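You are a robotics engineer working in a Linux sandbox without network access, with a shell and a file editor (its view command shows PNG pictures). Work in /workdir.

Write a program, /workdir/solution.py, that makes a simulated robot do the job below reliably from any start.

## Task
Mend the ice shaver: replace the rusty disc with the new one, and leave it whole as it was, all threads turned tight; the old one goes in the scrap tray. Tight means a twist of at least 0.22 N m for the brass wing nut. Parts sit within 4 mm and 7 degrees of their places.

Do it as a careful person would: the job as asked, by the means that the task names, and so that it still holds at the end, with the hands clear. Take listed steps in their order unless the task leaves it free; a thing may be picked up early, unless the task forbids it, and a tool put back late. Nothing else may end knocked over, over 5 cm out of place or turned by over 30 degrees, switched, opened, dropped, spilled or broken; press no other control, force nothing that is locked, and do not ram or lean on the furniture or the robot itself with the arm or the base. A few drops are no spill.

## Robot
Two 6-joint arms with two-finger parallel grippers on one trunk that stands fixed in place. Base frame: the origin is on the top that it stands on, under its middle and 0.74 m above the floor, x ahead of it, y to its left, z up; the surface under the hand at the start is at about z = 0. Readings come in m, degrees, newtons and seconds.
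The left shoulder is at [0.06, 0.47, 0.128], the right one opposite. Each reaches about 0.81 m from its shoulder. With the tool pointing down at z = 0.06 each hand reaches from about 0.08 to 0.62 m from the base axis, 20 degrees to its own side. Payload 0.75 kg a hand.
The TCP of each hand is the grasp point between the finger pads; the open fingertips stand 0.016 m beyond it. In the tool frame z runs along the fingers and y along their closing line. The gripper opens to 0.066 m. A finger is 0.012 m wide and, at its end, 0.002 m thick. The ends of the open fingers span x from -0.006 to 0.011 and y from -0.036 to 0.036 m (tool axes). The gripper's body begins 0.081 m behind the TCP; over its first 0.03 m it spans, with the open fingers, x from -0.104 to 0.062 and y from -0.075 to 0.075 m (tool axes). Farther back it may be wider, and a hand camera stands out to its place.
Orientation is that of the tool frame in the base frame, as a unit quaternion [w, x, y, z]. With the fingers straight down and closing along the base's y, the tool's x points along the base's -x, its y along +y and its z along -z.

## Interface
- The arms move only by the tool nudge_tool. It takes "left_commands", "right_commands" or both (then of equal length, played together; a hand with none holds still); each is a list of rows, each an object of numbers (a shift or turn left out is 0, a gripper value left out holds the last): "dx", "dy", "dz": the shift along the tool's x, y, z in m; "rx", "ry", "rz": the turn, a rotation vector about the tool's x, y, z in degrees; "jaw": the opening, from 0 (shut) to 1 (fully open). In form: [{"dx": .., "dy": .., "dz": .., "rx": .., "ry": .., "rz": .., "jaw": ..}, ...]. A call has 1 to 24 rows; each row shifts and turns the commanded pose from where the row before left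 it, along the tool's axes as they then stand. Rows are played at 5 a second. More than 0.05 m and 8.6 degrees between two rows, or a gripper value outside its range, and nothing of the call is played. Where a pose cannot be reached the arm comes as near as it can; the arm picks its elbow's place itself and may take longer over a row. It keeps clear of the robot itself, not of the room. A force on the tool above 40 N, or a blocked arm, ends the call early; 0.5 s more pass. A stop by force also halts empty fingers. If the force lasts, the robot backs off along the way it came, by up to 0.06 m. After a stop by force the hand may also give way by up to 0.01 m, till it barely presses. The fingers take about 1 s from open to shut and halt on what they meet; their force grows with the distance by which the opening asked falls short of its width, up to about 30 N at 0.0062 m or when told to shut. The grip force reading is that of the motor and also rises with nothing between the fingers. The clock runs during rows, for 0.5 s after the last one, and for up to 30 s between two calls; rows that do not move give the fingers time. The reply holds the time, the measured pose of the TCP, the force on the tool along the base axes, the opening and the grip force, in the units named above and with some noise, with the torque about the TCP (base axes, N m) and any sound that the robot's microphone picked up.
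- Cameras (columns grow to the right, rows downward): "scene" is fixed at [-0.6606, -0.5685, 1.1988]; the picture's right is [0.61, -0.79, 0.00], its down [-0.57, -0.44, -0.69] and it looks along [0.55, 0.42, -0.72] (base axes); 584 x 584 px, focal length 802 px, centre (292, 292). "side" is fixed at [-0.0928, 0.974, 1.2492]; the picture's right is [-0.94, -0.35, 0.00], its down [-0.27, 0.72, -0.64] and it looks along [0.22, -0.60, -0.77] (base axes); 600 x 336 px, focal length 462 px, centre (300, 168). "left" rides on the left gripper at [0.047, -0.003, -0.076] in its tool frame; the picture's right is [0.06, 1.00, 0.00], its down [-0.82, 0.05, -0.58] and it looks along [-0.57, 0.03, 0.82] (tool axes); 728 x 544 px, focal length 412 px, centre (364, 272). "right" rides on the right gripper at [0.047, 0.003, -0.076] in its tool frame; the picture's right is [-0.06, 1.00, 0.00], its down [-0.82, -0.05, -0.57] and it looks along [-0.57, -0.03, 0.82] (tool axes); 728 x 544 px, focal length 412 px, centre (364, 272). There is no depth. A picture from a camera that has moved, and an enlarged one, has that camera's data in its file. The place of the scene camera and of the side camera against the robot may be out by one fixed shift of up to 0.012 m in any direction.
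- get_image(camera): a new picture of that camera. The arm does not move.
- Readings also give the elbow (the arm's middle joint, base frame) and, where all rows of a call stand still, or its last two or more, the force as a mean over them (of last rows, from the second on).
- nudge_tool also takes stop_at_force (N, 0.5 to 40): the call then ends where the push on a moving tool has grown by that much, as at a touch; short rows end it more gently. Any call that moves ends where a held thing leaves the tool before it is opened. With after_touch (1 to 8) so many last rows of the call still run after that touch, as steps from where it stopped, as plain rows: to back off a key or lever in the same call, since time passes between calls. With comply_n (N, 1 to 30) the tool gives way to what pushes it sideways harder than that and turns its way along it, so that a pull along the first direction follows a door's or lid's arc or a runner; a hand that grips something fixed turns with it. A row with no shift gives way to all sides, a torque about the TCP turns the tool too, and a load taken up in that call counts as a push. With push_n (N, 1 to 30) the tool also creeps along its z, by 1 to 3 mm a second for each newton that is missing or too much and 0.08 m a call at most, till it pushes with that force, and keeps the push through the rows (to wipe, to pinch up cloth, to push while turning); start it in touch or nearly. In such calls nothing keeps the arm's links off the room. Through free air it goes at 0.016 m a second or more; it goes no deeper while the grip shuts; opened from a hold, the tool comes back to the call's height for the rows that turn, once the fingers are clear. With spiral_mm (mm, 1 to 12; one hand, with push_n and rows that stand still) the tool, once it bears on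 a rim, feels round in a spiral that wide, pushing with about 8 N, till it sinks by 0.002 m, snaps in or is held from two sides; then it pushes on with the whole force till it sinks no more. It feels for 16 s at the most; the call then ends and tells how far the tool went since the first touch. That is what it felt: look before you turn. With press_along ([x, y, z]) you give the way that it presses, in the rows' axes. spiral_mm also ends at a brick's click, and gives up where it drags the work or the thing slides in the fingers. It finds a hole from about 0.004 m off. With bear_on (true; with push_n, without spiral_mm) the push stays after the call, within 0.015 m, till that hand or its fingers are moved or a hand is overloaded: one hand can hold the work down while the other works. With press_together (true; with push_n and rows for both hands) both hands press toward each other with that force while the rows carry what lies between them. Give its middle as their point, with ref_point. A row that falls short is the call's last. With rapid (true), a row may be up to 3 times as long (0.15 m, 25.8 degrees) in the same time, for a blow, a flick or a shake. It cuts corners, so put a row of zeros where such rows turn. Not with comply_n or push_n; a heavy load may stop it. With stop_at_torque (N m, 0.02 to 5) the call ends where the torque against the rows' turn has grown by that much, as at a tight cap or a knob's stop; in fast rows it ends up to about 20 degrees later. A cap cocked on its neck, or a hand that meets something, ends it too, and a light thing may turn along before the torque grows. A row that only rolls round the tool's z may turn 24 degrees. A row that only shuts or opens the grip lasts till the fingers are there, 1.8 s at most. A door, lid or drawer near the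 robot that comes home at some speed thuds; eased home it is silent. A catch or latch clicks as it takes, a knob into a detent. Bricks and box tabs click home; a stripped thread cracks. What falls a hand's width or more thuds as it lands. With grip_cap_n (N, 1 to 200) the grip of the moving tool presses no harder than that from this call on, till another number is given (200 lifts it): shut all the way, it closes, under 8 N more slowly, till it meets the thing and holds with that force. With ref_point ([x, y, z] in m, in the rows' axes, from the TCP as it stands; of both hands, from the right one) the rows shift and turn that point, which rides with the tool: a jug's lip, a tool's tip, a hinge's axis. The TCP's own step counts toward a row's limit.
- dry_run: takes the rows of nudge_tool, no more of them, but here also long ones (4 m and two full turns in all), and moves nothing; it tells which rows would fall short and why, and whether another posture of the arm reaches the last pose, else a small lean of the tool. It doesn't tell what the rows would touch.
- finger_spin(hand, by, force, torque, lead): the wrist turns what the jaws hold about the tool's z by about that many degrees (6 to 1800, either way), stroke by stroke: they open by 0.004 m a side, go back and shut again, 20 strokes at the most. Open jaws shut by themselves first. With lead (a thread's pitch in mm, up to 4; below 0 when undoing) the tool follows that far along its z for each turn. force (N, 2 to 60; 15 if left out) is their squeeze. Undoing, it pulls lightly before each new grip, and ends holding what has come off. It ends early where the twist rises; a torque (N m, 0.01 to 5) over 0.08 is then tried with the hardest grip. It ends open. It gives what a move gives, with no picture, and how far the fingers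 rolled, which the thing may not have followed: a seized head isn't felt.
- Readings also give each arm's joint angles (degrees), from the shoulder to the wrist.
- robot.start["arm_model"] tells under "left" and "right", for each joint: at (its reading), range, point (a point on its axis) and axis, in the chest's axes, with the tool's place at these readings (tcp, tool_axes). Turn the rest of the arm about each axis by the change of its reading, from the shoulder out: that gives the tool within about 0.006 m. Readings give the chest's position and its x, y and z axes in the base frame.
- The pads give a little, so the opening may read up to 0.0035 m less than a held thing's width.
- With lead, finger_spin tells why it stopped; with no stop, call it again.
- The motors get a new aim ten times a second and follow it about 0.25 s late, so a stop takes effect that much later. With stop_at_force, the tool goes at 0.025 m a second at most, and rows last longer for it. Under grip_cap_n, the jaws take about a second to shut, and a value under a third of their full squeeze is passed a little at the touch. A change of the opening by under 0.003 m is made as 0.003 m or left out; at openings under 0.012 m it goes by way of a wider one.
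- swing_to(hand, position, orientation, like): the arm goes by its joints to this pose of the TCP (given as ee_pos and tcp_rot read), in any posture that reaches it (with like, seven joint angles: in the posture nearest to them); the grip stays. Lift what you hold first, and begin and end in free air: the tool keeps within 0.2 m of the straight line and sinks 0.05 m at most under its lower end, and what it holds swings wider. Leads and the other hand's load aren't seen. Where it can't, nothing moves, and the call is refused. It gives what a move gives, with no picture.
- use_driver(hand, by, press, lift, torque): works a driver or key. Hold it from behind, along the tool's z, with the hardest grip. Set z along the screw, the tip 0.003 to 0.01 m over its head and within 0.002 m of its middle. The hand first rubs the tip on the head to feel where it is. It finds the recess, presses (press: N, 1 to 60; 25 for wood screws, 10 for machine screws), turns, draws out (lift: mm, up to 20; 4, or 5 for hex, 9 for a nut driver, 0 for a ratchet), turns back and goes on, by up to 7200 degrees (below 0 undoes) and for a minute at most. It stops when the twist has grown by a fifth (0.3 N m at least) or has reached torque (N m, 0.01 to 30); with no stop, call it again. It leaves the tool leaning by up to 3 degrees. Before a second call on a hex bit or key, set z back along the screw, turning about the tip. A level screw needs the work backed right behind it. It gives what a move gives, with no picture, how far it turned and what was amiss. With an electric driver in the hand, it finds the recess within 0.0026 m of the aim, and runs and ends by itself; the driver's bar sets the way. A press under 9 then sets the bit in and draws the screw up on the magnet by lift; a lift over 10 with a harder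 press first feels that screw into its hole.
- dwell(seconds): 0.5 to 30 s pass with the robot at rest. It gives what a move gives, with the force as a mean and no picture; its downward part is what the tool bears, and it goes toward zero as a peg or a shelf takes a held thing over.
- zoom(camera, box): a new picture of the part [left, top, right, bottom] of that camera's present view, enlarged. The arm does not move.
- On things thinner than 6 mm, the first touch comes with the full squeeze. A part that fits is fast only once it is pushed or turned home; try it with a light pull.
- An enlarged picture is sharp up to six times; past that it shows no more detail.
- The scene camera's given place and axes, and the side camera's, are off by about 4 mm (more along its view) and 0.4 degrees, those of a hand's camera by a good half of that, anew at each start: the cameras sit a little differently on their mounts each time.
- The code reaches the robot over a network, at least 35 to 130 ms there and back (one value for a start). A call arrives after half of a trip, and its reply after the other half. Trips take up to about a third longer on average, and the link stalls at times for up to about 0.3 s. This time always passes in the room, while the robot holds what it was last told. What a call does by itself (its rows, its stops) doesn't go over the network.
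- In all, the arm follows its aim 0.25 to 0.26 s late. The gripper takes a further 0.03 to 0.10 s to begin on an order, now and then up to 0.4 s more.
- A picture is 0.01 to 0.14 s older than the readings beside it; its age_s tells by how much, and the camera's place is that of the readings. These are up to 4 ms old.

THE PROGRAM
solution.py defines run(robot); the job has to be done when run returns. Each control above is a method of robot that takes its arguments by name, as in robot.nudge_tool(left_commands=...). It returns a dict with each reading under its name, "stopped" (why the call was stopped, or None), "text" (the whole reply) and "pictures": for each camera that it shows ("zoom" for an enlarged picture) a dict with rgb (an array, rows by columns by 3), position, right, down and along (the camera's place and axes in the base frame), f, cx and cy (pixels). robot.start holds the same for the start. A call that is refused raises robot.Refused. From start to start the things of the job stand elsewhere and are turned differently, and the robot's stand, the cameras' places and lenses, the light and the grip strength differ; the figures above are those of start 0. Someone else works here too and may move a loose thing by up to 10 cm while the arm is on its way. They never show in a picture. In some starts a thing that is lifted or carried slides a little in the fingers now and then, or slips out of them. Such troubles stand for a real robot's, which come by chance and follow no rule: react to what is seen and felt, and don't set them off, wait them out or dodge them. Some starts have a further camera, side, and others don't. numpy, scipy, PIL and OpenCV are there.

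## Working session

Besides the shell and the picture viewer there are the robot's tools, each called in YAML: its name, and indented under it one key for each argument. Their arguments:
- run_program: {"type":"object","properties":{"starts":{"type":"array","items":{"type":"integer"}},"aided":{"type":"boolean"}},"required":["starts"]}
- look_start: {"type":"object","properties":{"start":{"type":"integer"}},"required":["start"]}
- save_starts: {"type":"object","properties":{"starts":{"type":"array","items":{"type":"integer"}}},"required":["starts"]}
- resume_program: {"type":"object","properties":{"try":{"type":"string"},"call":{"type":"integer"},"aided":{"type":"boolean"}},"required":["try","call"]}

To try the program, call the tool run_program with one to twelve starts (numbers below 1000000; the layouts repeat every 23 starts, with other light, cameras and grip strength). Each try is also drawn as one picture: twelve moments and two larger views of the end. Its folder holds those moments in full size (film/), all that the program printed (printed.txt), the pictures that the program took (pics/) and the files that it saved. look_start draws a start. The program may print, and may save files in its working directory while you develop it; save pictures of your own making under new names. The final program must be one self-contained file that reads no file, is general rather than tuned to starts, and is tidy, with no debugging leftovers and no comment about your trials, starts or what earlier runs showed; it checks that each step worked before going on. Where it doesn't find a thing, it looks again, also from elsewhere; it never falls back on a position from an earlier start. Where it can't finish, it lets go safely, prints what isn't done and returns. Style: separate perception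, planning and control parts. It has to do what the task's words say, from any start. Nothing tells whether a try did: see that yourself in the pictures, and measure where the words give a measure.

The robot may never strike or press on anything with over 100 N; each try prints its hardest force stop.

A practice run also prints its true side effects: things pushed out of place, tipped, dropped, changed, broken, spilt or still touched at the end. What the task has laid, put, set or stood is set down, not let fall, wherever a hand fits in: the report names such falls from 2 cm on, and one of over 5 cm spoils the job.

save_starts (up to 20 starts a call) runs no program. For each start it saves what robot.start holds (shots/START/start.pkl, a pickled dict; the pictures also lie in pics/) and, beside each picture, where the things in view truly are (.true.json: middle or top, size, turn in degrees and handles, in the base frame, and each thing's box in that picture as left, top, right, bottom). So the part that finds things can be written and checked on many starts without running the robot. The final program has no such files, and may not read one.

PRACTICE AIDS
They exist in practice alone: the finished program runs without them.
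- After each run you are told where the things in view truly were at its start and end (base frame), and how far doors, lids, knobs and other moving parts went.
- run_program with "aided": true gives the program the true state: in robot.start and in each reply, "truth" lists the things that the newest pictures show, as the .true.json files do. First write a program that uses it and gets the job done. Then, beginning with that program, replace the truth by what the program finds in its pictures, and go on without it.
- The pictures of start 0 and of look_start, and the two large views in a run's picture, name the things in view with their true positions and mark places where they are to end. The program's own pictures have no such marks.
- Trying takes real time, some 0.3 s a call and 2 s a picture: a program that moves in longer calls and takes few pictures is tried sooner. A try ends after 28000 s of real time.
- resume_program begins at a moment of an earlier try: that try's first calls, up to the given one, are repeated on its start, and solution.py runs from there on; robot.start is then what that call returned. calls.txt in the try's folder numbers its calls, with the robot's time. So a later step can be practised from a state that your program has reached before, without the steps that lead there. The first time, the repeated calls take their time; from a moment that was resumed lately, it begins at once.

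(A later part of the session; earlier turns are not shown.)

```bash
cd /workdir && cat src/30_vision.py src/40_calib.py
```

```text
# =============================================================================
# Perception
# =============================================================================

class Picture:
    """One picture with its pinhole camera."""

    def __init__(self, data, camera=None):
        self.rgb = data["rgb"].astype(np.float32)
        self.focal = float(data["f"])
        self.centre = np.array([data["cx"], data["cy"]]) - 0.5
        self.size = np.array(self.rgb.shape[1::-1])
        axes = Rotation.from_matrix(np.c_[data["right"], data["down"], data["along"]]).as_matrix()
        self.camera = pose(data["position"], axes) if camera is None else camera
        self._blurred, self._likeness = {}, {}

    @property
    def eye(self):
        return self.camera[:3, 3]

    def seen_from(self, camera):
        """The same picture with its camera at another pose."""
        other = copy.copy(self)
        other.camera = camera
        return other

    def project(self, points):
        local = (points - self.eye) @ self.camera[:3, :3]
        return self.centre + self.focal * local[..., :2] / np.maximum(local[..., 2:], 1e-4)

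    def rays(self, pixels):
        local = np.c_[(pixels - self.centre) / self.focal, np.ones(len(pixels))]
        return unit(local @ self.camera[:3, :3].T)

    def shows(self, pixels, margin=3):
        return ((pixels > margin) & (pixels < self.size - 1 - margin)).all(-1)

    def colours(self, pixels, blur):
        """Colours at a two-dimensional array of pixel positions."""
        if blur not in self._blurred:
            self._blurred[blur] = cv2.GaussianBlur(self.rgb, (0, 0), blur)
        return cv2.remap(self._blurred[blur], pixels.astype(np.float32), None,
                         cv2.INTER_LINEAR, borderMode=cv2.BORDER_REPLICATE)

    def likeness(self, material):
        """How much each pixel looks like a material (0 to 1), whatever the light."""
        if material not in self._likeness:
            red, green, blue = np.moveaxis(np.log(cv2.GaussianBlur(self.rgb, (0, 0), 0.8) + 8), -1, 0)
            tints = np.stack([red - green, green - blue, green], -1)
            wood = tints[::3, ::3][((tints > (0, 0.27, 4.2)) & (tints < (0.4, 0.7, 5.6))).all(-1)[::3, ::3]]
            mean, spread = TINTS[material]
            centre = mean + (np.median(wood, axis=0) if len(wood) > 500 else np.array([0.19, 0.4, 5.0]))
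            distance = (((tints - centre) / spread) ** 2).sum(-1)
            self._likeness[material] = (1 / (1 + (distance / 6) ** 3)).astype(np.float32)
        return self._likeness[material]

    def pixel_grid(self, cell, margin=0):
        """The middles of square cells that tile the picture and a margin of cells round it."""
        columns, rows = (np.arange(-margin, count + margin) for count in self.size // cell)
        return (np.stack(np.meshgrid(columns, rows), -1) + 0.5) * cell - 0.5


Body = namedtuple("Body", "solids pose")
Hits = namedtuple("Hits", "distance normal material")
Edges = namedtuple("Edges", "point normal contrast weight owner")
Support = namedtuple("Support", "share count")


def cast(bodies, eye, rays):
    """What each ray meets first."""
    distance = np.where(rays[:, 2] < -1e-3, -eye[2] / np.minimum(rays[:, 2], -1e-3), 5.0)
    normal = np.tile(UP, (len(rays), 1))
    material = np.full(len(rays), WOOD)
    for body in bodies:
        origin = apply(inverse(body.pose), eye)
        local = rays @ body.pose[:3, :3]
        offsets = np.array([solid.centre for solid in body.solids]) - origin
        reach = (offsets ** 2).sum(1) - np.array([solid.radius for solid in body.solids]) ** 2
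        close = offsets @ local.T > np.where(reach > 0, np.sqrt(np.abs(reach)), -np.inf)[:, None]
        for solid, mask in zip(body.solids, close):
            index = np.flatnonzero(mask)
            if len(index):
                found, facing = solid.hit(origin, local[index])
                nearer = found < distance[index]
                index = index[nearer]
                distance[index], material[index] = found[nearer], solid.material
                normal[index] = facing[nearer] @ body.pose[:3, :3].T
    return Hits(distance, normal, material)


def outline(picture, bodies, spacing):
    """Points along all edges of the bodies, with their directions, weights and owners."""
    rows = []
    for owner, body in enumerate(bodies):
        eye = apply(inverse(body.pose), picture.eye)
        for solid in body.solids:
            if solid.trust > 0:
                point, tangent = solid.edges(eye, spacing * norm(solid.centre - eye) / picture.focal)
                rows.append((apply(body.pose, point), tangent @ body.pose[:3, :3].T,
                             np.full(len(point), solid.trust), np.full(len(point), owner)))
    return [np.concatenate(column) for column in zip(*rows)]


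def visible_edges(picture, bodies, others, spacing=5.0):
    """The edges of the bodies that the picture should show, and their index in the outline."""
    points, tangents, weights, owners = outline(picture, bodies, spacing)
    pixels = picture.project(points)
    along = (picture.project(points + 1e-4 * tangents) - pixels) / 1e-4
    depth = np.linalg.norm(points - picture.eye, axis=1)
    weights = weights * np.minimum(1, np.linalg.norm(along, axis=1) * depth / picture.focal)
    scene = list(bodies) + list(others)
    index = np.flatnonzero(picture.shows(pixels))
    index = index[cast(scene, picture.eye, picture.rays(pixels[index])).distance > depth[index] - 0.3 * MM]
    normals = unit(along[index] @ [[0, 1], [-1, 0]])
    before, after = (cast(scene, picture.eye, picture.rays(pixels[index] + side * normals))
                     for side in (-1.5, 1.5))
    crease = (before.normal * after.normal).sum(1) < 0.7
    step = np.abs(before.distance - after.distance) > 5 * MM + 12 * depth[index] / picture.focal
    differs = before.material != after.material
    covered = np.minimum(before.distance, after.distance) < depth[index] - 12 * MM
    keep = (crease | step | differs) & ~covered
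    weights = weights[index] * CLARITY[before.material, after.material]
    keep &= weights > 0
    edges = (points[index], normals, CONTRAST[before.material, after.material], weights, owners[index])
    return Edges(*(column[keep] for column in edges)), index[keep]


def edge_response(picture, pixels, edges, offsets, blur):
    """How much the picture looks like each edge, at offsets across it (0 to 1)."""
    step = offsets[1] - offsets[0]
    across = np.r_[offsets[0] - step, offsets, offsets[-1] + step]
    line = pixels[:, None] + across[:, None] * edges.normal[:, None]
    sideways = 1.5 * edges.normal[:, None] @ [[0, 1], [-1, 0]]
    colours = sum(picture.colours(line + k * sideways, blur) for k in (-1, 0, 1)) / 3
    slope = (colours[:, 2:] - colours[:, :-2]) / (2 * step) * np.hypot(blur, 0.8)
    slope = slope / (colours.mean((1, 2))[:, None, None] + 40)
    size = np.linalg.norm(slope, axis=2)
    agreement = np.einsum("nsc,nc->ns", slope, edges.contrast) / (size + 1e-9)
    signed = np.abs(edges.contrast).sum(1, keepdims=True) > 0
    size = size * np.where(signed, np.clip(0.45 + 0.9 * agreement, 0.05, 1), 1)
    return size / (size + 0.07)


def edge_candidates(picture, edges, reach, count=4):
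    """The likeliest offsets of each edge in the picture, and their strengths."""
    step = max(0.5, reach / 16)
    offsets = np.arange(-reach - step, reach + 1.5 * step, step)
    response = edge_response(picture, picture.project(edges.point), edges, offsets, max(0.6, step))
    left, middle, right = response[:, :-2], response[:, 1:-1], response[:, 2:]
    peaks = np.where((middle > left) & (middle >= right) & (middle > 0.16), middle, 0)
    exact = offsets[1:-1] + step * 0.5 * (left - right) / np.minimum(left - 2 * middle + right, -1e-6)
    best = np.argsort(-peaks, axis=1)[:, :count]
    strength = np.take_along_axis(peaks, best, 1)
    return np.where(strength > 0, np.take_along_axis(exact, best, 1), 0), strength


def edge_jacobian(picture, edges, pivot):
    """Pixels that each edge moves across itself per unit of a twist about pivot."""
    local = (edges.point - picture.eye) @ picture.camera[:3, :3]
    gradient = np.c_[edges.normal, -(edges.normal * local[:, :2]).sum(1) / local[:, 2]]
    gradient = (gradient * picture.focal / local[:, 2:]) @ picture.camera[:3, :3].T
    return np.c_[gradient, np.radians(np.cross(edges.point - pivot, gradient))]


def weigh_candidates(misses, strength, width):
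    """Soft choice among the candidates of each edge; weak or distant ones count for little."""
    likelihood = strength ** 2 * np.exp(-0.5 * (misses / width) ** 2)
    return likelihood / (likelihood.sum(1, keepdims=True) + 0.04)


class Mover:
    """Bodies and cameras that a fit may move as one.

    freedom is a 6 x n matrix; each column is a twist about pivot of one standard deviation.
    """

    def __init__(self, pivot, freedom, bodies=(), pictures=()):
        self.pivot, self.freedom = np.array(pivot, float), np.asarray(freedom, float)
        self.bodies, self.pictures = list(bodies), list(pictures)
        self.amount = np.zeros(self.freedom.shape[1])
        self.spread = self.freedom @ self.freedom.T

    @property
    def motion(self):
        return motion(self.freedom @ self.amount, self.pivot)


def loose(shift, angle):
    """Freedom to shift and turn every way; each is one value or one for each axis."""
    return np.diag(np.r_[np.broadcast_to(shift, 3), np.broadcast_to(angle, 3)])


def moved(frame, movers):
    for mover in reversed(movers):
        frame = mover.motion @ frame
    return frame


def fit(pictures, scene, names, movers, reach=6.0):
    """Move the movers until the named bodies of the scene match the pictures.

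    reach is how many pixels the first guess may be off.  Returns for each name the
    share of its edges that was found and how many were expected.
    """
    stages = [max(reach / 2 ** k, 2.5) for k in range(max(0, int(np.ceil(np.log2(reach / 2.5)))) + 1)]
    bounds = np.cumsum([len(mover.amount) for mover in movers])[:-1]
    for stage in stages + [2.5]:
        bodies = {name: Body(body.solids, moved(body.pose, [m for m in movers if name in m.bodies]))
                  for name, body in scene.items()}
        rows = []
        for picture in pictures:
            view = picture.seen_from(moved(picture.camera, [m for m in movers if picture in m.pictures]))
            edges, _ = visible_edges(view, [bodies[name] for name in names],
                                     [body for name, body in bodies.items() if name not in names])
            if len(edges.point):
                blocks = []
                for mover in movers:
                    sign = np.array([(name in mover.bodies) - (picture in mover.pictures) for name in names])
                    jacobian = edge_jacobian(view, edges, apply(mover.motion, mover.pivot))
                    blocks.append(sign[edges.owner, None] * (jacobian @ mover.freedom))
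                rows.append((np.hstack(blocks), *edge_candidates(view, edges, stage), edges.weight, edges.owner))
        if not rows:
            return {name: Support(0.0, 0.0) for name in names}
        jacobian, offsets, strength, weight, owner = map(np.concatenate, zip(*rows))
        amount = np.concatenate([mover.amount for mover in movers])
        change = np.zeros_like(amount)
        for width in np.geomspace(stage / 2, max(stage / 5, 0.6), 10):
            misses = offsets - (jacobian @ change)[:, None]
            shares = weigh_candidates(misses, strength, width) * weight[:, None] / (width + 1.5) ** 2
            information = jacobian.T @ (jacobian * shares.sum(1)[:, None]) + np.eye(len(amount))
            change = np.linalg.solve(information, jacobian.T @ (shares * offsets).sum(1) - amount)
        covariance = np.linalg.inv(information)
        for mover, index in zip(movers, np.split(np.arange(len(amount)), bounds)):
            mover.amount = (amount + change)[index]
            mover.spread = mover.freedom @ covariance[np.ix_(index, index)] @ mover.freedom.T
    found = weight * (np.where(np.abs(misses) < 1.2, strength, 0).max(1) > 0.25)
    expected = [weight[owner == k].sum() for k in range(len(names))]
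    return {name: Support(found[owner == k].sum() / (expected[k] + 1e-9), expected[k])
            for k, name in enumerate(names)}


def overall(supports):
    """The supports of several bodies taken together."""
    count = sum(support.count for support in supports)
    return Support(sum(support.share * support.count for support in supports) / (count + 1e-9), count)


def materials_at(picture, bodies, pixels):
    return cast(bodies, picture.eye, picture.rays(pixels.reshape(-1, 2))).material.reshape(pixels.shape[:2])


def aim_at_red(picture, bodies, others, reach, cell=6):
    """Turn of the camera that lays the drawn red paint over the red in the picture."""
    margin = int(reach / cell) + 1
    inner, outer = picture.pixel_grid(cell), picture.pixel_grid(cell, margin)
    seen = cv2.resize(picture.likeness(RED), inner.shape[1::-1], interpolation=cv2.INTER_AREA)
    seen = (seen - 0.4) * (materials_at(picture, others, inner) == WOOD)
    drawn = materials_at(picture, bodies, outer) == RED
    scores = cv2.matchTemplate(cv2.GaussianBlur(np.float32(drawn), (0, 0), 1), np.float32(seen), cv2.TM_CCORR)
    shift = (margin - np.array(np.unravel_index(scores.argmax(), scores.shape))[::-1]) * cell
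    middle = outer[drawn].mean(0) if drawn.any() else picture.centre
    drawn_ray, seen_ray = picture.rays(np.array([middle, middle + shift]))
    return motion(np.r_[0, 0, 0, np.degrees(np.cross(seen_ray, drawn_ray))], picture.eye)


def placed(frame, bodies):
    return [Body(body.solids, frame @ body.pose) for body in bodies]


def corners_of(bodies):
    return np.vstack([apply(body.pose, solid.corners) for body in bodies for solid in body.solids])


def centre_of(body):
    corners = corners_of([body])
    return (corners.min(0) + corners.max(0)) / 2


def hidden_by(picture, bodies, rim=0):
    """The pixels that the bodies cover, with a rim of so many more."""
    covered = np.uint8(materials_at(picture, bodies, picture.pixel_grid(4)) != WOOD)
    covered = cv2.resize(covered, tuple(picture.size), interpolation=cv2.INTER_NEAREST)
    return cv2.dilate(covered, np.ones((2 * rim + 1, 2 * rim + 1))) > 0


class ColourSearch:
    """Looks for a thing by its colours, in the part of a picture that known bodies leave free."""

    def __init__(self, picture, known):
        self.picture, self.free = picture, ~hidden_by(picture, known)
        self.maps = {}

    def evidence(self, material, points):
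        """Above zero where a point shows the material, below where it shows another, zero where it is hidden."""
        if material not in self.maps:
            self.maps[material] = np.pad(self.free * (self.picture.likeness(material) - 0.3), 1)
        pixels = np.clip(self.picture.project(points) + 1.5, 0, self.picture.size + 1).astype(int)
        return self.maps[material][pixels[..., 1], pixels[..., 0]]

    def scores(self, bodies, shifts, detail):
        """For each shift of the bodies: how well their colours match and differ from what is round them."""
        picture = self.picture
        pixels = np.clip(picture.project(corners_of(bodies)), -picture.size, 2 * picture.size)
        low, high = pixels.min(0), pixels.max(0)
        ticks = np.linspace(1.15 * low - 0.15 * high, 1.15 * high - 0.15 * low, detail)
        rays = picture.rays(np.stack(np.meshgrid(*ticks.T), -1).reshape(-1, 2))
        hits = cast(bodies, picture.eye, rays)
        points = picture.eye + hits.distance[:, None] * rays
        inside = hits.material != WOOD
        size = 1 + 2 * (detail // 14)
        around = (cv2.dilate(np.uint8(inside).reshape(detail, detail), np.ones((size, size))).ravel() > 0) & ~inside
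        if not around.any():
            return np.zeros(len(shifts))
        total = -self.evidence(np.bincount(hits.material[inside]).argmax(), points[around] + shifts[:, None]).mean(1)
        for material in TINTS.keys() & set(hits.material[inside]):
            own = self.evidence(material, points[hits.material == material] + shifts[:, None])
            total += 1.3 * own.sum(1) / inside.sum()
        return total

    def scan(self, thing, rests, places, detail):
        """The best score at each place, with the pose that gives it."""
        middle = places[np.linalg.norm(places - np.median(places, axis=0), axis=1).argmin()]
        table = np.array([self.scores(placed(shifted(rest, middle), thing), places - middle, detail) for rest in rests])
        return table.max(0), [shifted(rests[best], place) for best, place in zip(table.argmax(0), places)]

    def candidates(self, thing, period, centre, reach, rest=np.eye(4)):
        """Up to three likely poses of a thing (bodies in its own axes) within reach of centre, the best first."""
        size = np.linalg.norm(corners_of(placed(rest, thing))[:, :2], axis=1).max()
        step = np.clip(size / 4, 6 * MM, 0.02)
        places = grid(centre * [1, 1, 0], reach, step)
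        places = places[self.picture.shows(self.picture.project(places), -0.1 * self.picture.size[0])]
        found = []
        if len(places):
            coarse, fine = ([pose(yaw=yaw) @ rest for yaw in wrap(np.arange(0, period, by), period)] for by in (22.5, 7.5))
            scores, _ = self.scan(thing, coarse, places, 16)
            while len(found) < 3 and scores.max() > 0.2:
                peak = places[scores.argmax()]
                scores[np.linalg.norm(places - peak, axis=1) < size] = 0
                close, poses = self.scan(thing, fine, grid(peak, 1.34 * step, step / 3), 44)
                found.append((close.max(), poses[close.argmax()]))
        return [frame for _, frame in sorted(found, key=lambda candidate: -candidate[0])]


class Calibration:
    """Where a hand and its camera truly are, in the shaver's axes, for given joint readings.

    It learns the joints' zero errors and sag, the robot's stand and the camera's
    mount from the pictures in which the shaver was found.
    """

    ZEROS, SAG, STAND, MOUNT = slice(0, 6), slice(6, 12), slice(12, 18), slice(18, 24)
    NOISE = np.diag(np.repeat([0.25 * MM, 0.07], 3) ** 2)

    def __init__(self, chain, mount):
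        self.chain, self.first_mount, self.first_stand = chain, mount, np.eye(4)
        self.prior = np.diag(np.r_[np.full(6, 3.0), 0, 1, 1, 0, 2, 0, 0.012, 0.012, 1.5 * MM, 0.3, 0.3, 0.7,
                                   np.full(3, 2.2 * MM), np.full(3, 0.15)] ** 2 + 1e-12)
        self.values, self.spread = np.zeros(24), self.prior.copy()
        self.sightings = []

    @property
    def stand(self):
        """The pose of the robot's base."""
        return motion(self.values[self.STAND], np.zeros(3)) @ self.first_stand

    @property
    def mount(self):
        """The pose of the camera in the tool's axes."""
        return motion(self.values[self.MOUNT], self.first_mount[:3, 3]) @ self.first_mount

    def set_mount(self, mount, spread):
        self.first_mount, self.values[self.MOUNT] = mount, 0
        self.prior[self.MOUNT, self.MOUNT] = spread + 0.5 * self.NOISE
        self.update()

    def levers(self, joints):
        """The lever of the hand's weight about each joint."""
        tool, points, axes = self.chain.links(joints)
        return (np.cross(apply(tool, [0, 0, -0.1]) - points, -UP) * axes).sum(1)

    def links(self, joints):
        tool, points, axes = self.chain.links(joints + self.values[self.ZEROS] + self.values[self.SAG] * self.levers(joints))
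        stand = self.stand
        return stand @ tool, apply(stand, points), axes @ stand[:3, :3].T

    def tool(self, joints):
        return self.links(joints)[0]

    def camera(self, joints):
        return self.tool(joints) @ self.mount

    def sensitivity(self, joints):
        """The camera's pose, and its twist per unit of each value."""
        tool, points, axes = self.links(joints)
        camera = tool @ self.mount
        by_joint = twists(points, axes, camera[:3, 3])
        by_stand = np.c_[np.eye(6, 3), twists(self.values[self.STAND][:3], np.eye(3), camera[:3, 3])]
        return camera, np.c_[by_joint, by_joint * self.levers(joints), by_stand, np.kron(np.eye(2), tool[:3, :3])]

    def learn(self, joints, camera, spread):
        self.sightings = self.sightings[:12] + self.sightings[12:][-24:] + [(joints, camera, spread + self.NOISE)]
        self.update()

    def update(self):
        """Fit the values to all sightings; those that disagree with the rest count for less."""
        for settled in (False, True, True):
            information = np.linalg.inv(self.prior)
            pull = -information @ self.values
            for joints, seen, spread in self.sightings:
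                camera, matrix = self.sensitivity(joints)
                miss, weight = difference(seen, camera), np.linalg.inv(spread)
                if settled:
                    weight = weight / (1 + miss @ weight @ miss / 20)
                information, pull = information + matrix.T @ weight @ matrix, pull + matrix.T @ weight @ miss
            self.spread = np.linalg.inv(information)
            self.values = self.values + self.spread @ pull
```

```bash
cd /workdir && cat src/45_bench.py src/50_plan.py
```

```text
CELL, CELLS = 4 * MM, 225
FLOOR = np.stack(np.meshgrid(*[np.arange(-CELLS, CELLS + 1) * CELL] * 2, 0.0, indexing="ij"), -1)[:, :, 0]


def cells(points):
    """Index into a map of the table."""
    index = np.clip(np.round(points[..., :2] / CELL).astype(int) + CELLS, 0, 2 * CELLS)
    return index[..., 0], index[..., 1]


def whole_shaver(frame):
    bodies = {name: Body(PARTS[name].solids, frame @ PARTS[name].home) for name in (OLD_DISC, *STACK)}
    return {SHAVER: Body(FRAME, frame), **bodies}


Load = namedtuple("Load", "name pose")


def hand_bodies(tool, width, load, side=None):
    """A hand and what it holds."""
    bodies = {(side, finger): Body(FINGERS[finger], tool @ pose((0, finger * width / 2, 0))) for finger in SIDES}
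    bodies[side, "palm"] = Body(PALM, tool)
    if load:
        bodies[load.name] = Body(PARTS[load.name].solids, tool @ load.pose)
    return bodies


def levelled(frame):
    """The pose of a thing if it stood on the table."""
    return pose(position(frame) * [1, 1, 0], yaw=yaw_of(frame))


def over_shaver(frame):
    return height_of(frame) > 0.06 and norm(frame[:2, 3]) < 0.11


class Bench:
    """What is known of the table and the things on it, in the shaver's axes."""

    def __init__(self):
        self.bodies = {MAST: Body(draw_mast(), pose())}
        self.unsure = {NEW_DISC, TRAY}
        self.bare = np.zeros(FLOOR.shape[:2], bool)

    def put(self, name, frame):
        self.bodies[name] = Body(PARTS[name].solids, frame)

    def pose(self, name):
        return self.bodies[name].pose

    def in_shaver(self, name):
        return name in self.bodies and over_shaver(self.pose(name))

    def note_ground(self, picture, known):
        """Record where a picture shows bare table."""
        pixels = picture.project(FLOOR)
        shown = picture.shows(pixels) & (picture.eye[2] > 0.5 * np.linalg.norm(FLOOR - picture.eye, axis=2))
        columns, rows = np.round(pixels[shown]).astype(int).T
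        self.bare[shown] = np.where(hidden_by(picture, known, rim=8)[rows, columns], self.bare[shown],
                                    picture.likeness(WOOD)[rows, columns] > 0.3)


class Eyes:
    """Takes pictures, and keeps the bench and the arms' calibration up to date with them."""

    RESTING = loose((0.01, 0.01, 2 * MM), (0.5, 0.5, 10))
    SEATED = loose((1.5 * MM, 1.5 * MM, 0.7 * MM), (0.7, 0.7, 3))
    HANDLED = loose(2 * MM, (2, 2, 6))

    def __init__(self, link, bench):
        self.link, self.bench = link, bench
        self.fixed = {name: Picture(data).camera for name, data in link.start["pictures"].items()
                      if name not in ("left", "right")}
        self.watcher = None

    def scene(self):
        scene = dict(self.bench.bodies)
        for arm in self.link.arms:
            scene.update(arm.bodies())
        return scene

    def overview(self):
        """New pictures of the fixed cameras."""
        return [Picture(self.link.picture(name), camera) for name, camera in self.fixed.items()]

    def note_ground(self, pictures):
        for picture in pictures:
            self.bench.note_ground(picture, self.scene().values())

    @staticmethod
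    def convincing(support, share=0.5):
        return support.share > share and support.count > 10

    def find_shaver(self, pictures):
        """Look for the shaver in the base frame; once it is found, change over to its axes."""
        searches = (ColourSearch(picture, self.scene().values()) for picture in pictures)
        for frame in (frame for search in searches
                      for frame in search.candidates(whole_shaver(pose()).values(), 180, np.array([0.2, 0, 0]), 0.55)):
            bodies = whole_shaver(frame)
            whole = Mover(position(frame), loose((0.02, 0.02, 0), (0, 0, 8)), bodies)
            cameras = [Mover(picture.eye, loose(8 * MM, 0.4), pictures=[picture]) for picture in pictures]
            support = overall(fit(pictures, {**self.scene(), **bodies}, list(bodies), [whole, *cameras], 10).values())
            if self.convincing(support):
                stand = inverse(whole.motion @ frame)
                self.fixed = {name: stand @ mover.motion @ camera
                              for (name, camera), mover in zip(self.fixed.items(), cameras)}
                self.bench.bodies = {MAST: Body(draw_mast(), stand), **whole_shaver(pose())}
                for arm in self.link.arms:
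                    arm.calibration.first_stand = stand
                return True
        return False

    def sight_fingers(self, arm):
        """Learn from the fingers where the camera sits on the hand."""
        picture, scene, calibration = arm.picture(), arm.bodies(), arm.calibration
        axes = np.kron(np.eye(2), arm.tool[:3, :3])
        freedom = np.linalg.cholesky(calibration.prior[calibration.MOUNT, calibration.MOUNT])
        camera = Mover(picture.eye, axes @ freedom, pictures=[picture])
        fingers = [(arm.side, side) for side in SIDES]
        if not self.convincing(overall(fit([picture], scene, fingers, [camera], 24).values())):
            return False
        calibration.set_mount(inverse(arm.tool) @ camera.motion @ picture.camera, axes.T @ camera.spread @ axes)
        return True

    def sight_shaver(self, arm):
        """Learn from the shaver where a hand truly is, though it may be far from where it is thought to be."""
        picture, own, scene = arm.picture(), arm.bodies(), self.scene()
        names = [SHAVER] + [name for name in PARTS if self.bench.in_shaver(name)]
        guesses = [np.eye(4)]
        if len(arm.calibration.sightings) < 4:
            guesses.append(aim_at_red(picture, [scene[name] for name in names], own.values(), 150))
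        results = []
        for shift in guesses:
            for freedom, reach in ((loose(0.015, 3), 16), (loose(0.005, 1), 8)):
                view = picture.seen_from(shift @ picture.camera)
                camera = Mover(view.eye, freedom, own, [view])
                hand = dict(zip(own, placed(shift, own.values())))
                support = fit([view], {**scene, **hand}, names, [camera], reach)[SHAVER]
                shift = camera.motion @ shift
            results.append((support, shift @ picture.camera, camera.spread))
        support, camera, spread = max(results, key=lambda result: result[0].share)
        seen = support.share > 0.6 and support.count > 60
        if seen:
            arm.calibration.learn(arm.joints, camera, spread)
        return seen

    def match(self, pictures, name, guesses, freedom, reach, bias=0.0):
        """The pose of a thing that fits the pictures best, and its support; earlier guesses get the benefit of a bias."""
        scene, results = self.scene(), []
        for guess in guesses:
            scene[name] = Body(PARTS[name].solids, guess)
            mover = Mover(centre_of(scene[name]), freedom, [name])
            support = fit(pictures, scene, [name], [mover], reach)[name]
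            results.append((mover.motion @ guess, support))
        return results[np.argmax([support.share - bias * rank for rank, (_, support) in enumerate(results)])]

    def spot(self, picture, name, centre, reach):
        """Look for a thing on the table, within reach of centre."""
        part = PARTS[name]
        search = ColourSearch(picture, [body for other, body in self.scene().items() if other != name])
        guesses = search.candidates([Body(part.solids, pose())], part.period, centre, reach)
        if not guesses:
            return False
        frame, _ = self.match([picture], name, guesses, self.RESTING, 12, bias=0.08)
        guesses = [pose(yaw=yaw) for yaw in wrap(np.arange(0, part.period, 15), part.period)]
        frame, support = self.match([picture], name, [levelled(frame) @ guess for guess in guesses], self.RESTING, 8)
        found = self.convincing(support, 0.62)
        if found:
            self.bench.put(name, frame)
        return found

    def locate(self, arm, name):
        """Measure a thing on the table from close by; False if the hand's camera does not show it."""
        picture, level = arm.picture(), levelled(self.bench.pose(name))
        frame, support = self.match([picture], name, [level], self.RESTING, 12)
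        if self.convincing(support) and name not in self.bench.unsure:
            self.bench.put(name, frame)
        elif self.spot(picture, name, position(level), 0.13):
            self.bench.unsure.discard(name)
        else:
            self.bench.unsure.add(name)
        self.note_ground([picture])
        return name not in self.bench.unsure

    def rematch(self, pictures, name):
        """The pose of a part that may have slid or turned, or None."""
        guesses = [self.scene()[name].pose @ pose(yaw=yaw) for yaw in (0, -22, 22)]
        frame, _ = self.match(pictures, name, guesses, 3 * self.HANDLED, 32)
        frame, support = self.match(pictures, name, [frame], self.HANDLED, 6)
        return frame if self.convincing(support) else None

    def check_load(self, arm):
        """Measure how a part lies in the fingers."""
        picture, name = arm.picture(), arm.load.name
        frame, support = self.match([picture], name, [arm.carried], self.HANDLED, 12)
        if not self.convincing(support):
            frame = self.rematch([picture], name)
        if frame is None:
            raise Failure(f"the {name} is not seen in the fingers")
        arm.take(name, frame)
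        self.note_ground([picture])

    def measure(self, arm, name):
        """Measure a hand and the parts in and over the shaver, above all the named one, from two sides."""
        views = {arm: arm.picture()}
        if self.watcher:
            views[self.watcher] = self.watcher.picture(around=0.15 * UP, radius=0.115)
        scene = self.scene()
        parts = [other for other in PARTS if other in scene and over_shaver(scene[other].pose)]
        for reach in (10, 28):
            cameras = {hand: Mover(view.eye, loose(2 * MM, 0.3), hand.bodies(), [view]) for hand, view in views.items()}
            movers = {other: Mover(centre_of(scene[other]), self.HANDLED if other == name else self.SEATED, [other])
                      for other in parts}
            supports = fit(list(views.values()), scene, [SHAVER, *parts], [*cameras.values(), *movers.values()], reach)
            if supports[SHAVER].share > 0.6:
                break
        if not self.convincing(supports[SHAVER]):
            raise Failure("the shaver is not seen")
        for hand, camera in cameras.items():
            views[hand] = views[hand].seen_from(camera.motion @ views[hand].camera)
            hand.sighted(views[hand].camera, camera.spread)
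        for other in parts:
            frame = moved(scene[other].pose, [m for m in (cameras[arm], movers[other]) if other in m.bodies])
            if other == name and not self.convincing(supports[name], 0.7):
                frame = self.rematch(list(views.values()), name)
            elif not self.convincing(supports[other]):
                frame = scene[other].pose
            if frame is None:
                raise Failure(f"the {name} is not seen at the shaver")
            if other in self.bench.bodies:
                self.bench.put(other, frame)
            else:
                arm.take(other, frame)
        return self.scene()[name].pose


# =============================================================================
# Planning
# =============================================================================

class NoWay(Failure):
    """There is no route to a pose."""


def skin(bodies, step):
    """Points on the upper side and along the edges of bodies."""
    points = []
    for body in bodies:
        middle = centre_of(body)
        eye = middle + 200 * UP
        rays = unit(grid(middle, norm((corners_of([body]).max(0) - middle)[:2]), step) - eye)
        hits = cast([body], eye, rays)
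        points.append((eye + hits.distance[:, None] * rays)[hits.material != WOOD])
        points += [apply(body.pose, solid.edges(apply(inverse(body.pose), eye), step)[0]) for solid in body.solids]
    return np.vstack(points)


def underside(width, load=None):
    """Points on the lower side of a hand and of what it holds, in the tool's axes."""
    points = skin(hand_bodies(pose(UP), width, load).values(), 8 * MM) - UP
    points = points[np.argsort(-points[:, 2])]
    return points[np.unique(np.round(points[:, :2] / (6 * MM)), axis=0, return_index=True)[1]]


class Relief:
    """How high things stand over each spot of the table, with a margin round them."""

    def __init__(self, bodies):
        points = skin(bodies, CELL)
        heights = np.full(FLOOR.shape[:2], -1, np.float32)
        np.maximum.at(heights, cells(points), points[:, 2])
        self.heights = cv2.dilate(heights, cv2.getStructuringElement(cv2.MORPH_ELLIPSE, (5, 5)))

    def gap(self, points, floor=-1.0):
        """How far the points could sink before they met something."""
        return float((points[:, 2] - np.maximum(floor, self.heights[cells(points)])).min())


class Planner:
    """Chooses routes, grips and places to lay things down."""

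    HEADROOM = 0.025
    CRUISE = 0.10  # no loose part stands higher, wherever it may have been moved to
    REACH = 0.565

    def __init__(self, bench, arms):
        self.bench, self.arms = bench, arms

    def relief(self, arm, without=None):
        bodies = [body for name, body in self.bench.bodies.items() if name != without]
        bodies += [body for other in self.arms if other is not arm for body in other.bodies().values()]
        return Relief(bodies + [arm.bodies()[arm.side, "pedestal"]])

    def route(self, arm, goal):
        """Legs of joint angles that lead to a pose, clear over everything on the way."""
        relief, points = self.relief(arm), underside(arm.width, arm.load)
        start, end = arm.joints, arm.posture_for(goal)
        line = np.linspace(start, end, int(np.abs(end - start).max() / 3) + 3)
        tools = [arm.links(joints)[0] for joints in line]
        distance = norm((goal - arm.tool)[:2, 3])
        floor = self.CRUISE if distance > 0.06 else 0.0
        options = []
        for bulge in (0, -0.05, 0.05, -0.1, 0.1):
            frames = [shifted(tool, bulge * np.sin(angle) * unit((position(tool) - arm.foot) * [1, 1, 0]))
                      for tool, angle in zip(tools, np.linspace(0, np.pi, len(tools)))]
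            heights = np.array([height_of(frame) + max(0, self.HEADROOM - relief.gap(apply(frame, points), floor))
                                for frame in frames])
            heights = np.maximum(heights, np.maximum(np.r_[heights[1:], 0], np.r_[0, heights[:-1]]))
            heights = np.minimum(np.maximum.accumulate(heights), np.maximum.accumulate(heights[::-1])[::-1])
            frames = [raised(frame, height - height_of(frame)) for frame, height in zip(frames, heights)]
            path = [arm.joints_for(frame, joints) for frame, joints in zip(frames, line)]
            reached = [arm.links(joints)[0] for joints in path]
            if min(relief.gap(apply(tool, points)) for tool in reached) > 0.4 * self.HEADROOM:
                lean = max(norm(difference(frame, tool)[3:]) for frame, tool in zip(frames, reached))
                options.append((lean, path))
                if lean < 3:
                    break
        if not options or min(lean for lean, _ in options) > 20:
            raise NoWay("no clear way for the hand")
        _, path = min(options, key=lambda option: option[0])
        legs = [arm.path_between(start, path[0]), path, arm.path_between(path[-1], end)]
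        return [leg for leg, before in zip(legs, (start, path[0], path[-1])) if np.abs(leg - before).max() > 0.3]

    def fits(self, arm, tool, relief, points, clearance):
        """Whether a hand has room at a pose, and can come straight down to it."""
        if relief.gap(apply(tool, points)) < clearance:
            return False
        for goal in (tool, raised(tool, 0.05)):
            joints = arm.posture_for(goal)
            reached, points, _ = arm.links(joints)
            if norm(WEIGHTS * difference(goal, reached)) > 1.5 or abs(joints[5]) > 160:
                return False
            if relief.gap(np.linspace(points[2], points[4], 30)) < 0.06:
                return False
        return True

    def grip_for(self, arm, name):
        """The best pose of the tool on a part, in the part's axes."""
        part = PARTS[name]
        if self.bench.in_shaver(name):
            best = np.mean(STROKE) if name in NUTS else HEADING
            return min(part.grips, key=lambda grip: abs(wrap(heading_of(self.bench.pose(name) @ grip) - best)))
        relief, points = self.relief(arm, without=name), underside(part.opening)
        for clearance in (8 * MM, 0):
            for grip in part.grips:
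                if self.fits(arm, self.bench.pose(name) @ grip, relief, points, clearance):
                    return grip
        raise Failure(f"no room to grip the {name}")

    def seat_for(self, arm):
        """Of the poses in which the held part is at home, the one that suits the hand best."""
        part = PARTS[arm.load.name]
        seats = [part.home @ pose(yaw=yaw) for yaw in range(0, 360, min(part.period, 180))]
        return min(seats, key=lambda seat: abs(wrap(heading_of(seat @ inverse(arm.load.pose)) - HEADING)))

    def meeting(self, name, seat):
        """A part's seat, moved to where its loose mate now stands."""
        mate = self.bench.bodies[PARTS[name].mate]
        top = apply(mate.pose, corners_of([Body(mate.solids, pose())])[:, 2].max() * UP)
        return pose(top * [1, 1, 0], yaw=wrap(yaw_of(mate.pose), 90) if name == WHEEL else 0) @ seat

    def room(self, arm, relief):
        """For each spot of the table, how far it is from the nearest one that has to stay free."""
        name = arm.load.name
        free = self.bench.bare & (relief.heights < 0)
        berth = 0.045 * (corners_of([Body(PARTS[name].solids, pose())])[:, 2].max() > 0.06)
        if name in STACK:
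            free &= np.linalg.norm(FLOOR - self.arms[1].foot, axis=2) > self.REACH + 0.04 + berth
        if name != NEW_DISC and NEW_DISC in self.bench.bodies:
            free &= np.linalg.norm(FLOOR - position(self.bench.pose(NEW_DISC)), axis=2) > 0.06 + berth
        return cv2.distanceTransform(np.uint8(free), cv2.DIST_L2, 5) * CELL

    def parking(self, arm, taker=None):
        """A pose on the table for the held part, from where this hand or the taker can pick it up, or None."""
        part, grip = PARTS[arm.load.name], inverse(arm.load.pose)
        relief, points = self.relief(arm), underside(part.opening)
        room = self.room(arm, relief)
        footprint = np.unique(np.round(skin([Body(part.solids, pose())], CELL) * [1, 1, 0] / (2 * CELL)), axis=0) * 2 * CELL
        spots = grid(arm.foot, self.REACH, 3 * CELL)
        stretch = np.max([np.linalg.norm(spots - hand.foot, axis=1) for hand in (arm, taker or arm)], axis=0)
        keep = (room[cells(spots)] > 0.015) & (stretch < self.REACH)
        spots, stretch = spots[keep], stretch[keep]
        effort = np.linalg.norm(spots, axis=1) + 4 * np.maximum(0, stretch - 0.42) + 4 * np.maximum(0, 0.2 - stretch)
        options = []
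        for angle in range(-180, 180, 30):
            rest = pose(yaw=HEADING + angle - heading_of(grip))
            margin = room[cells(spots[:, None] + apply(rest, footprint))].min(1)
            costs = effort + 8 * np.maximum(0, 0.02 - margin) + 0.0004 * abs(angle)
            options += [(cost, spot, rest) for cost, spot in zip(costs[margin > 0], spots[margin > 0])]
        for _, spot, rest in sorted(options, key=lambda option: option[0]):
            place = shifted(rest, spot)
            if self.fits(arm, place @ grip, relief, points, 0.015) and any(
                    self.fits(taker or arm, place @ later, relief, points, 0.015) for later in part.grips):
                return place
        return None

    def lookouts(self, arm):
        """Poses high over the table, from which a hand's camera sees what the arm can reach."""
        inward = -np.sign(arm.chain.points[0, 1])
        for bearing in (70, 25, -20, -65):
            for glance in (0, 60):
                spot = arm.foot + turn(inward * bearing * UP) @ [0.22, 0, 0.33]
                yield pose(spot, down(inward * (bearing + glance)))
```

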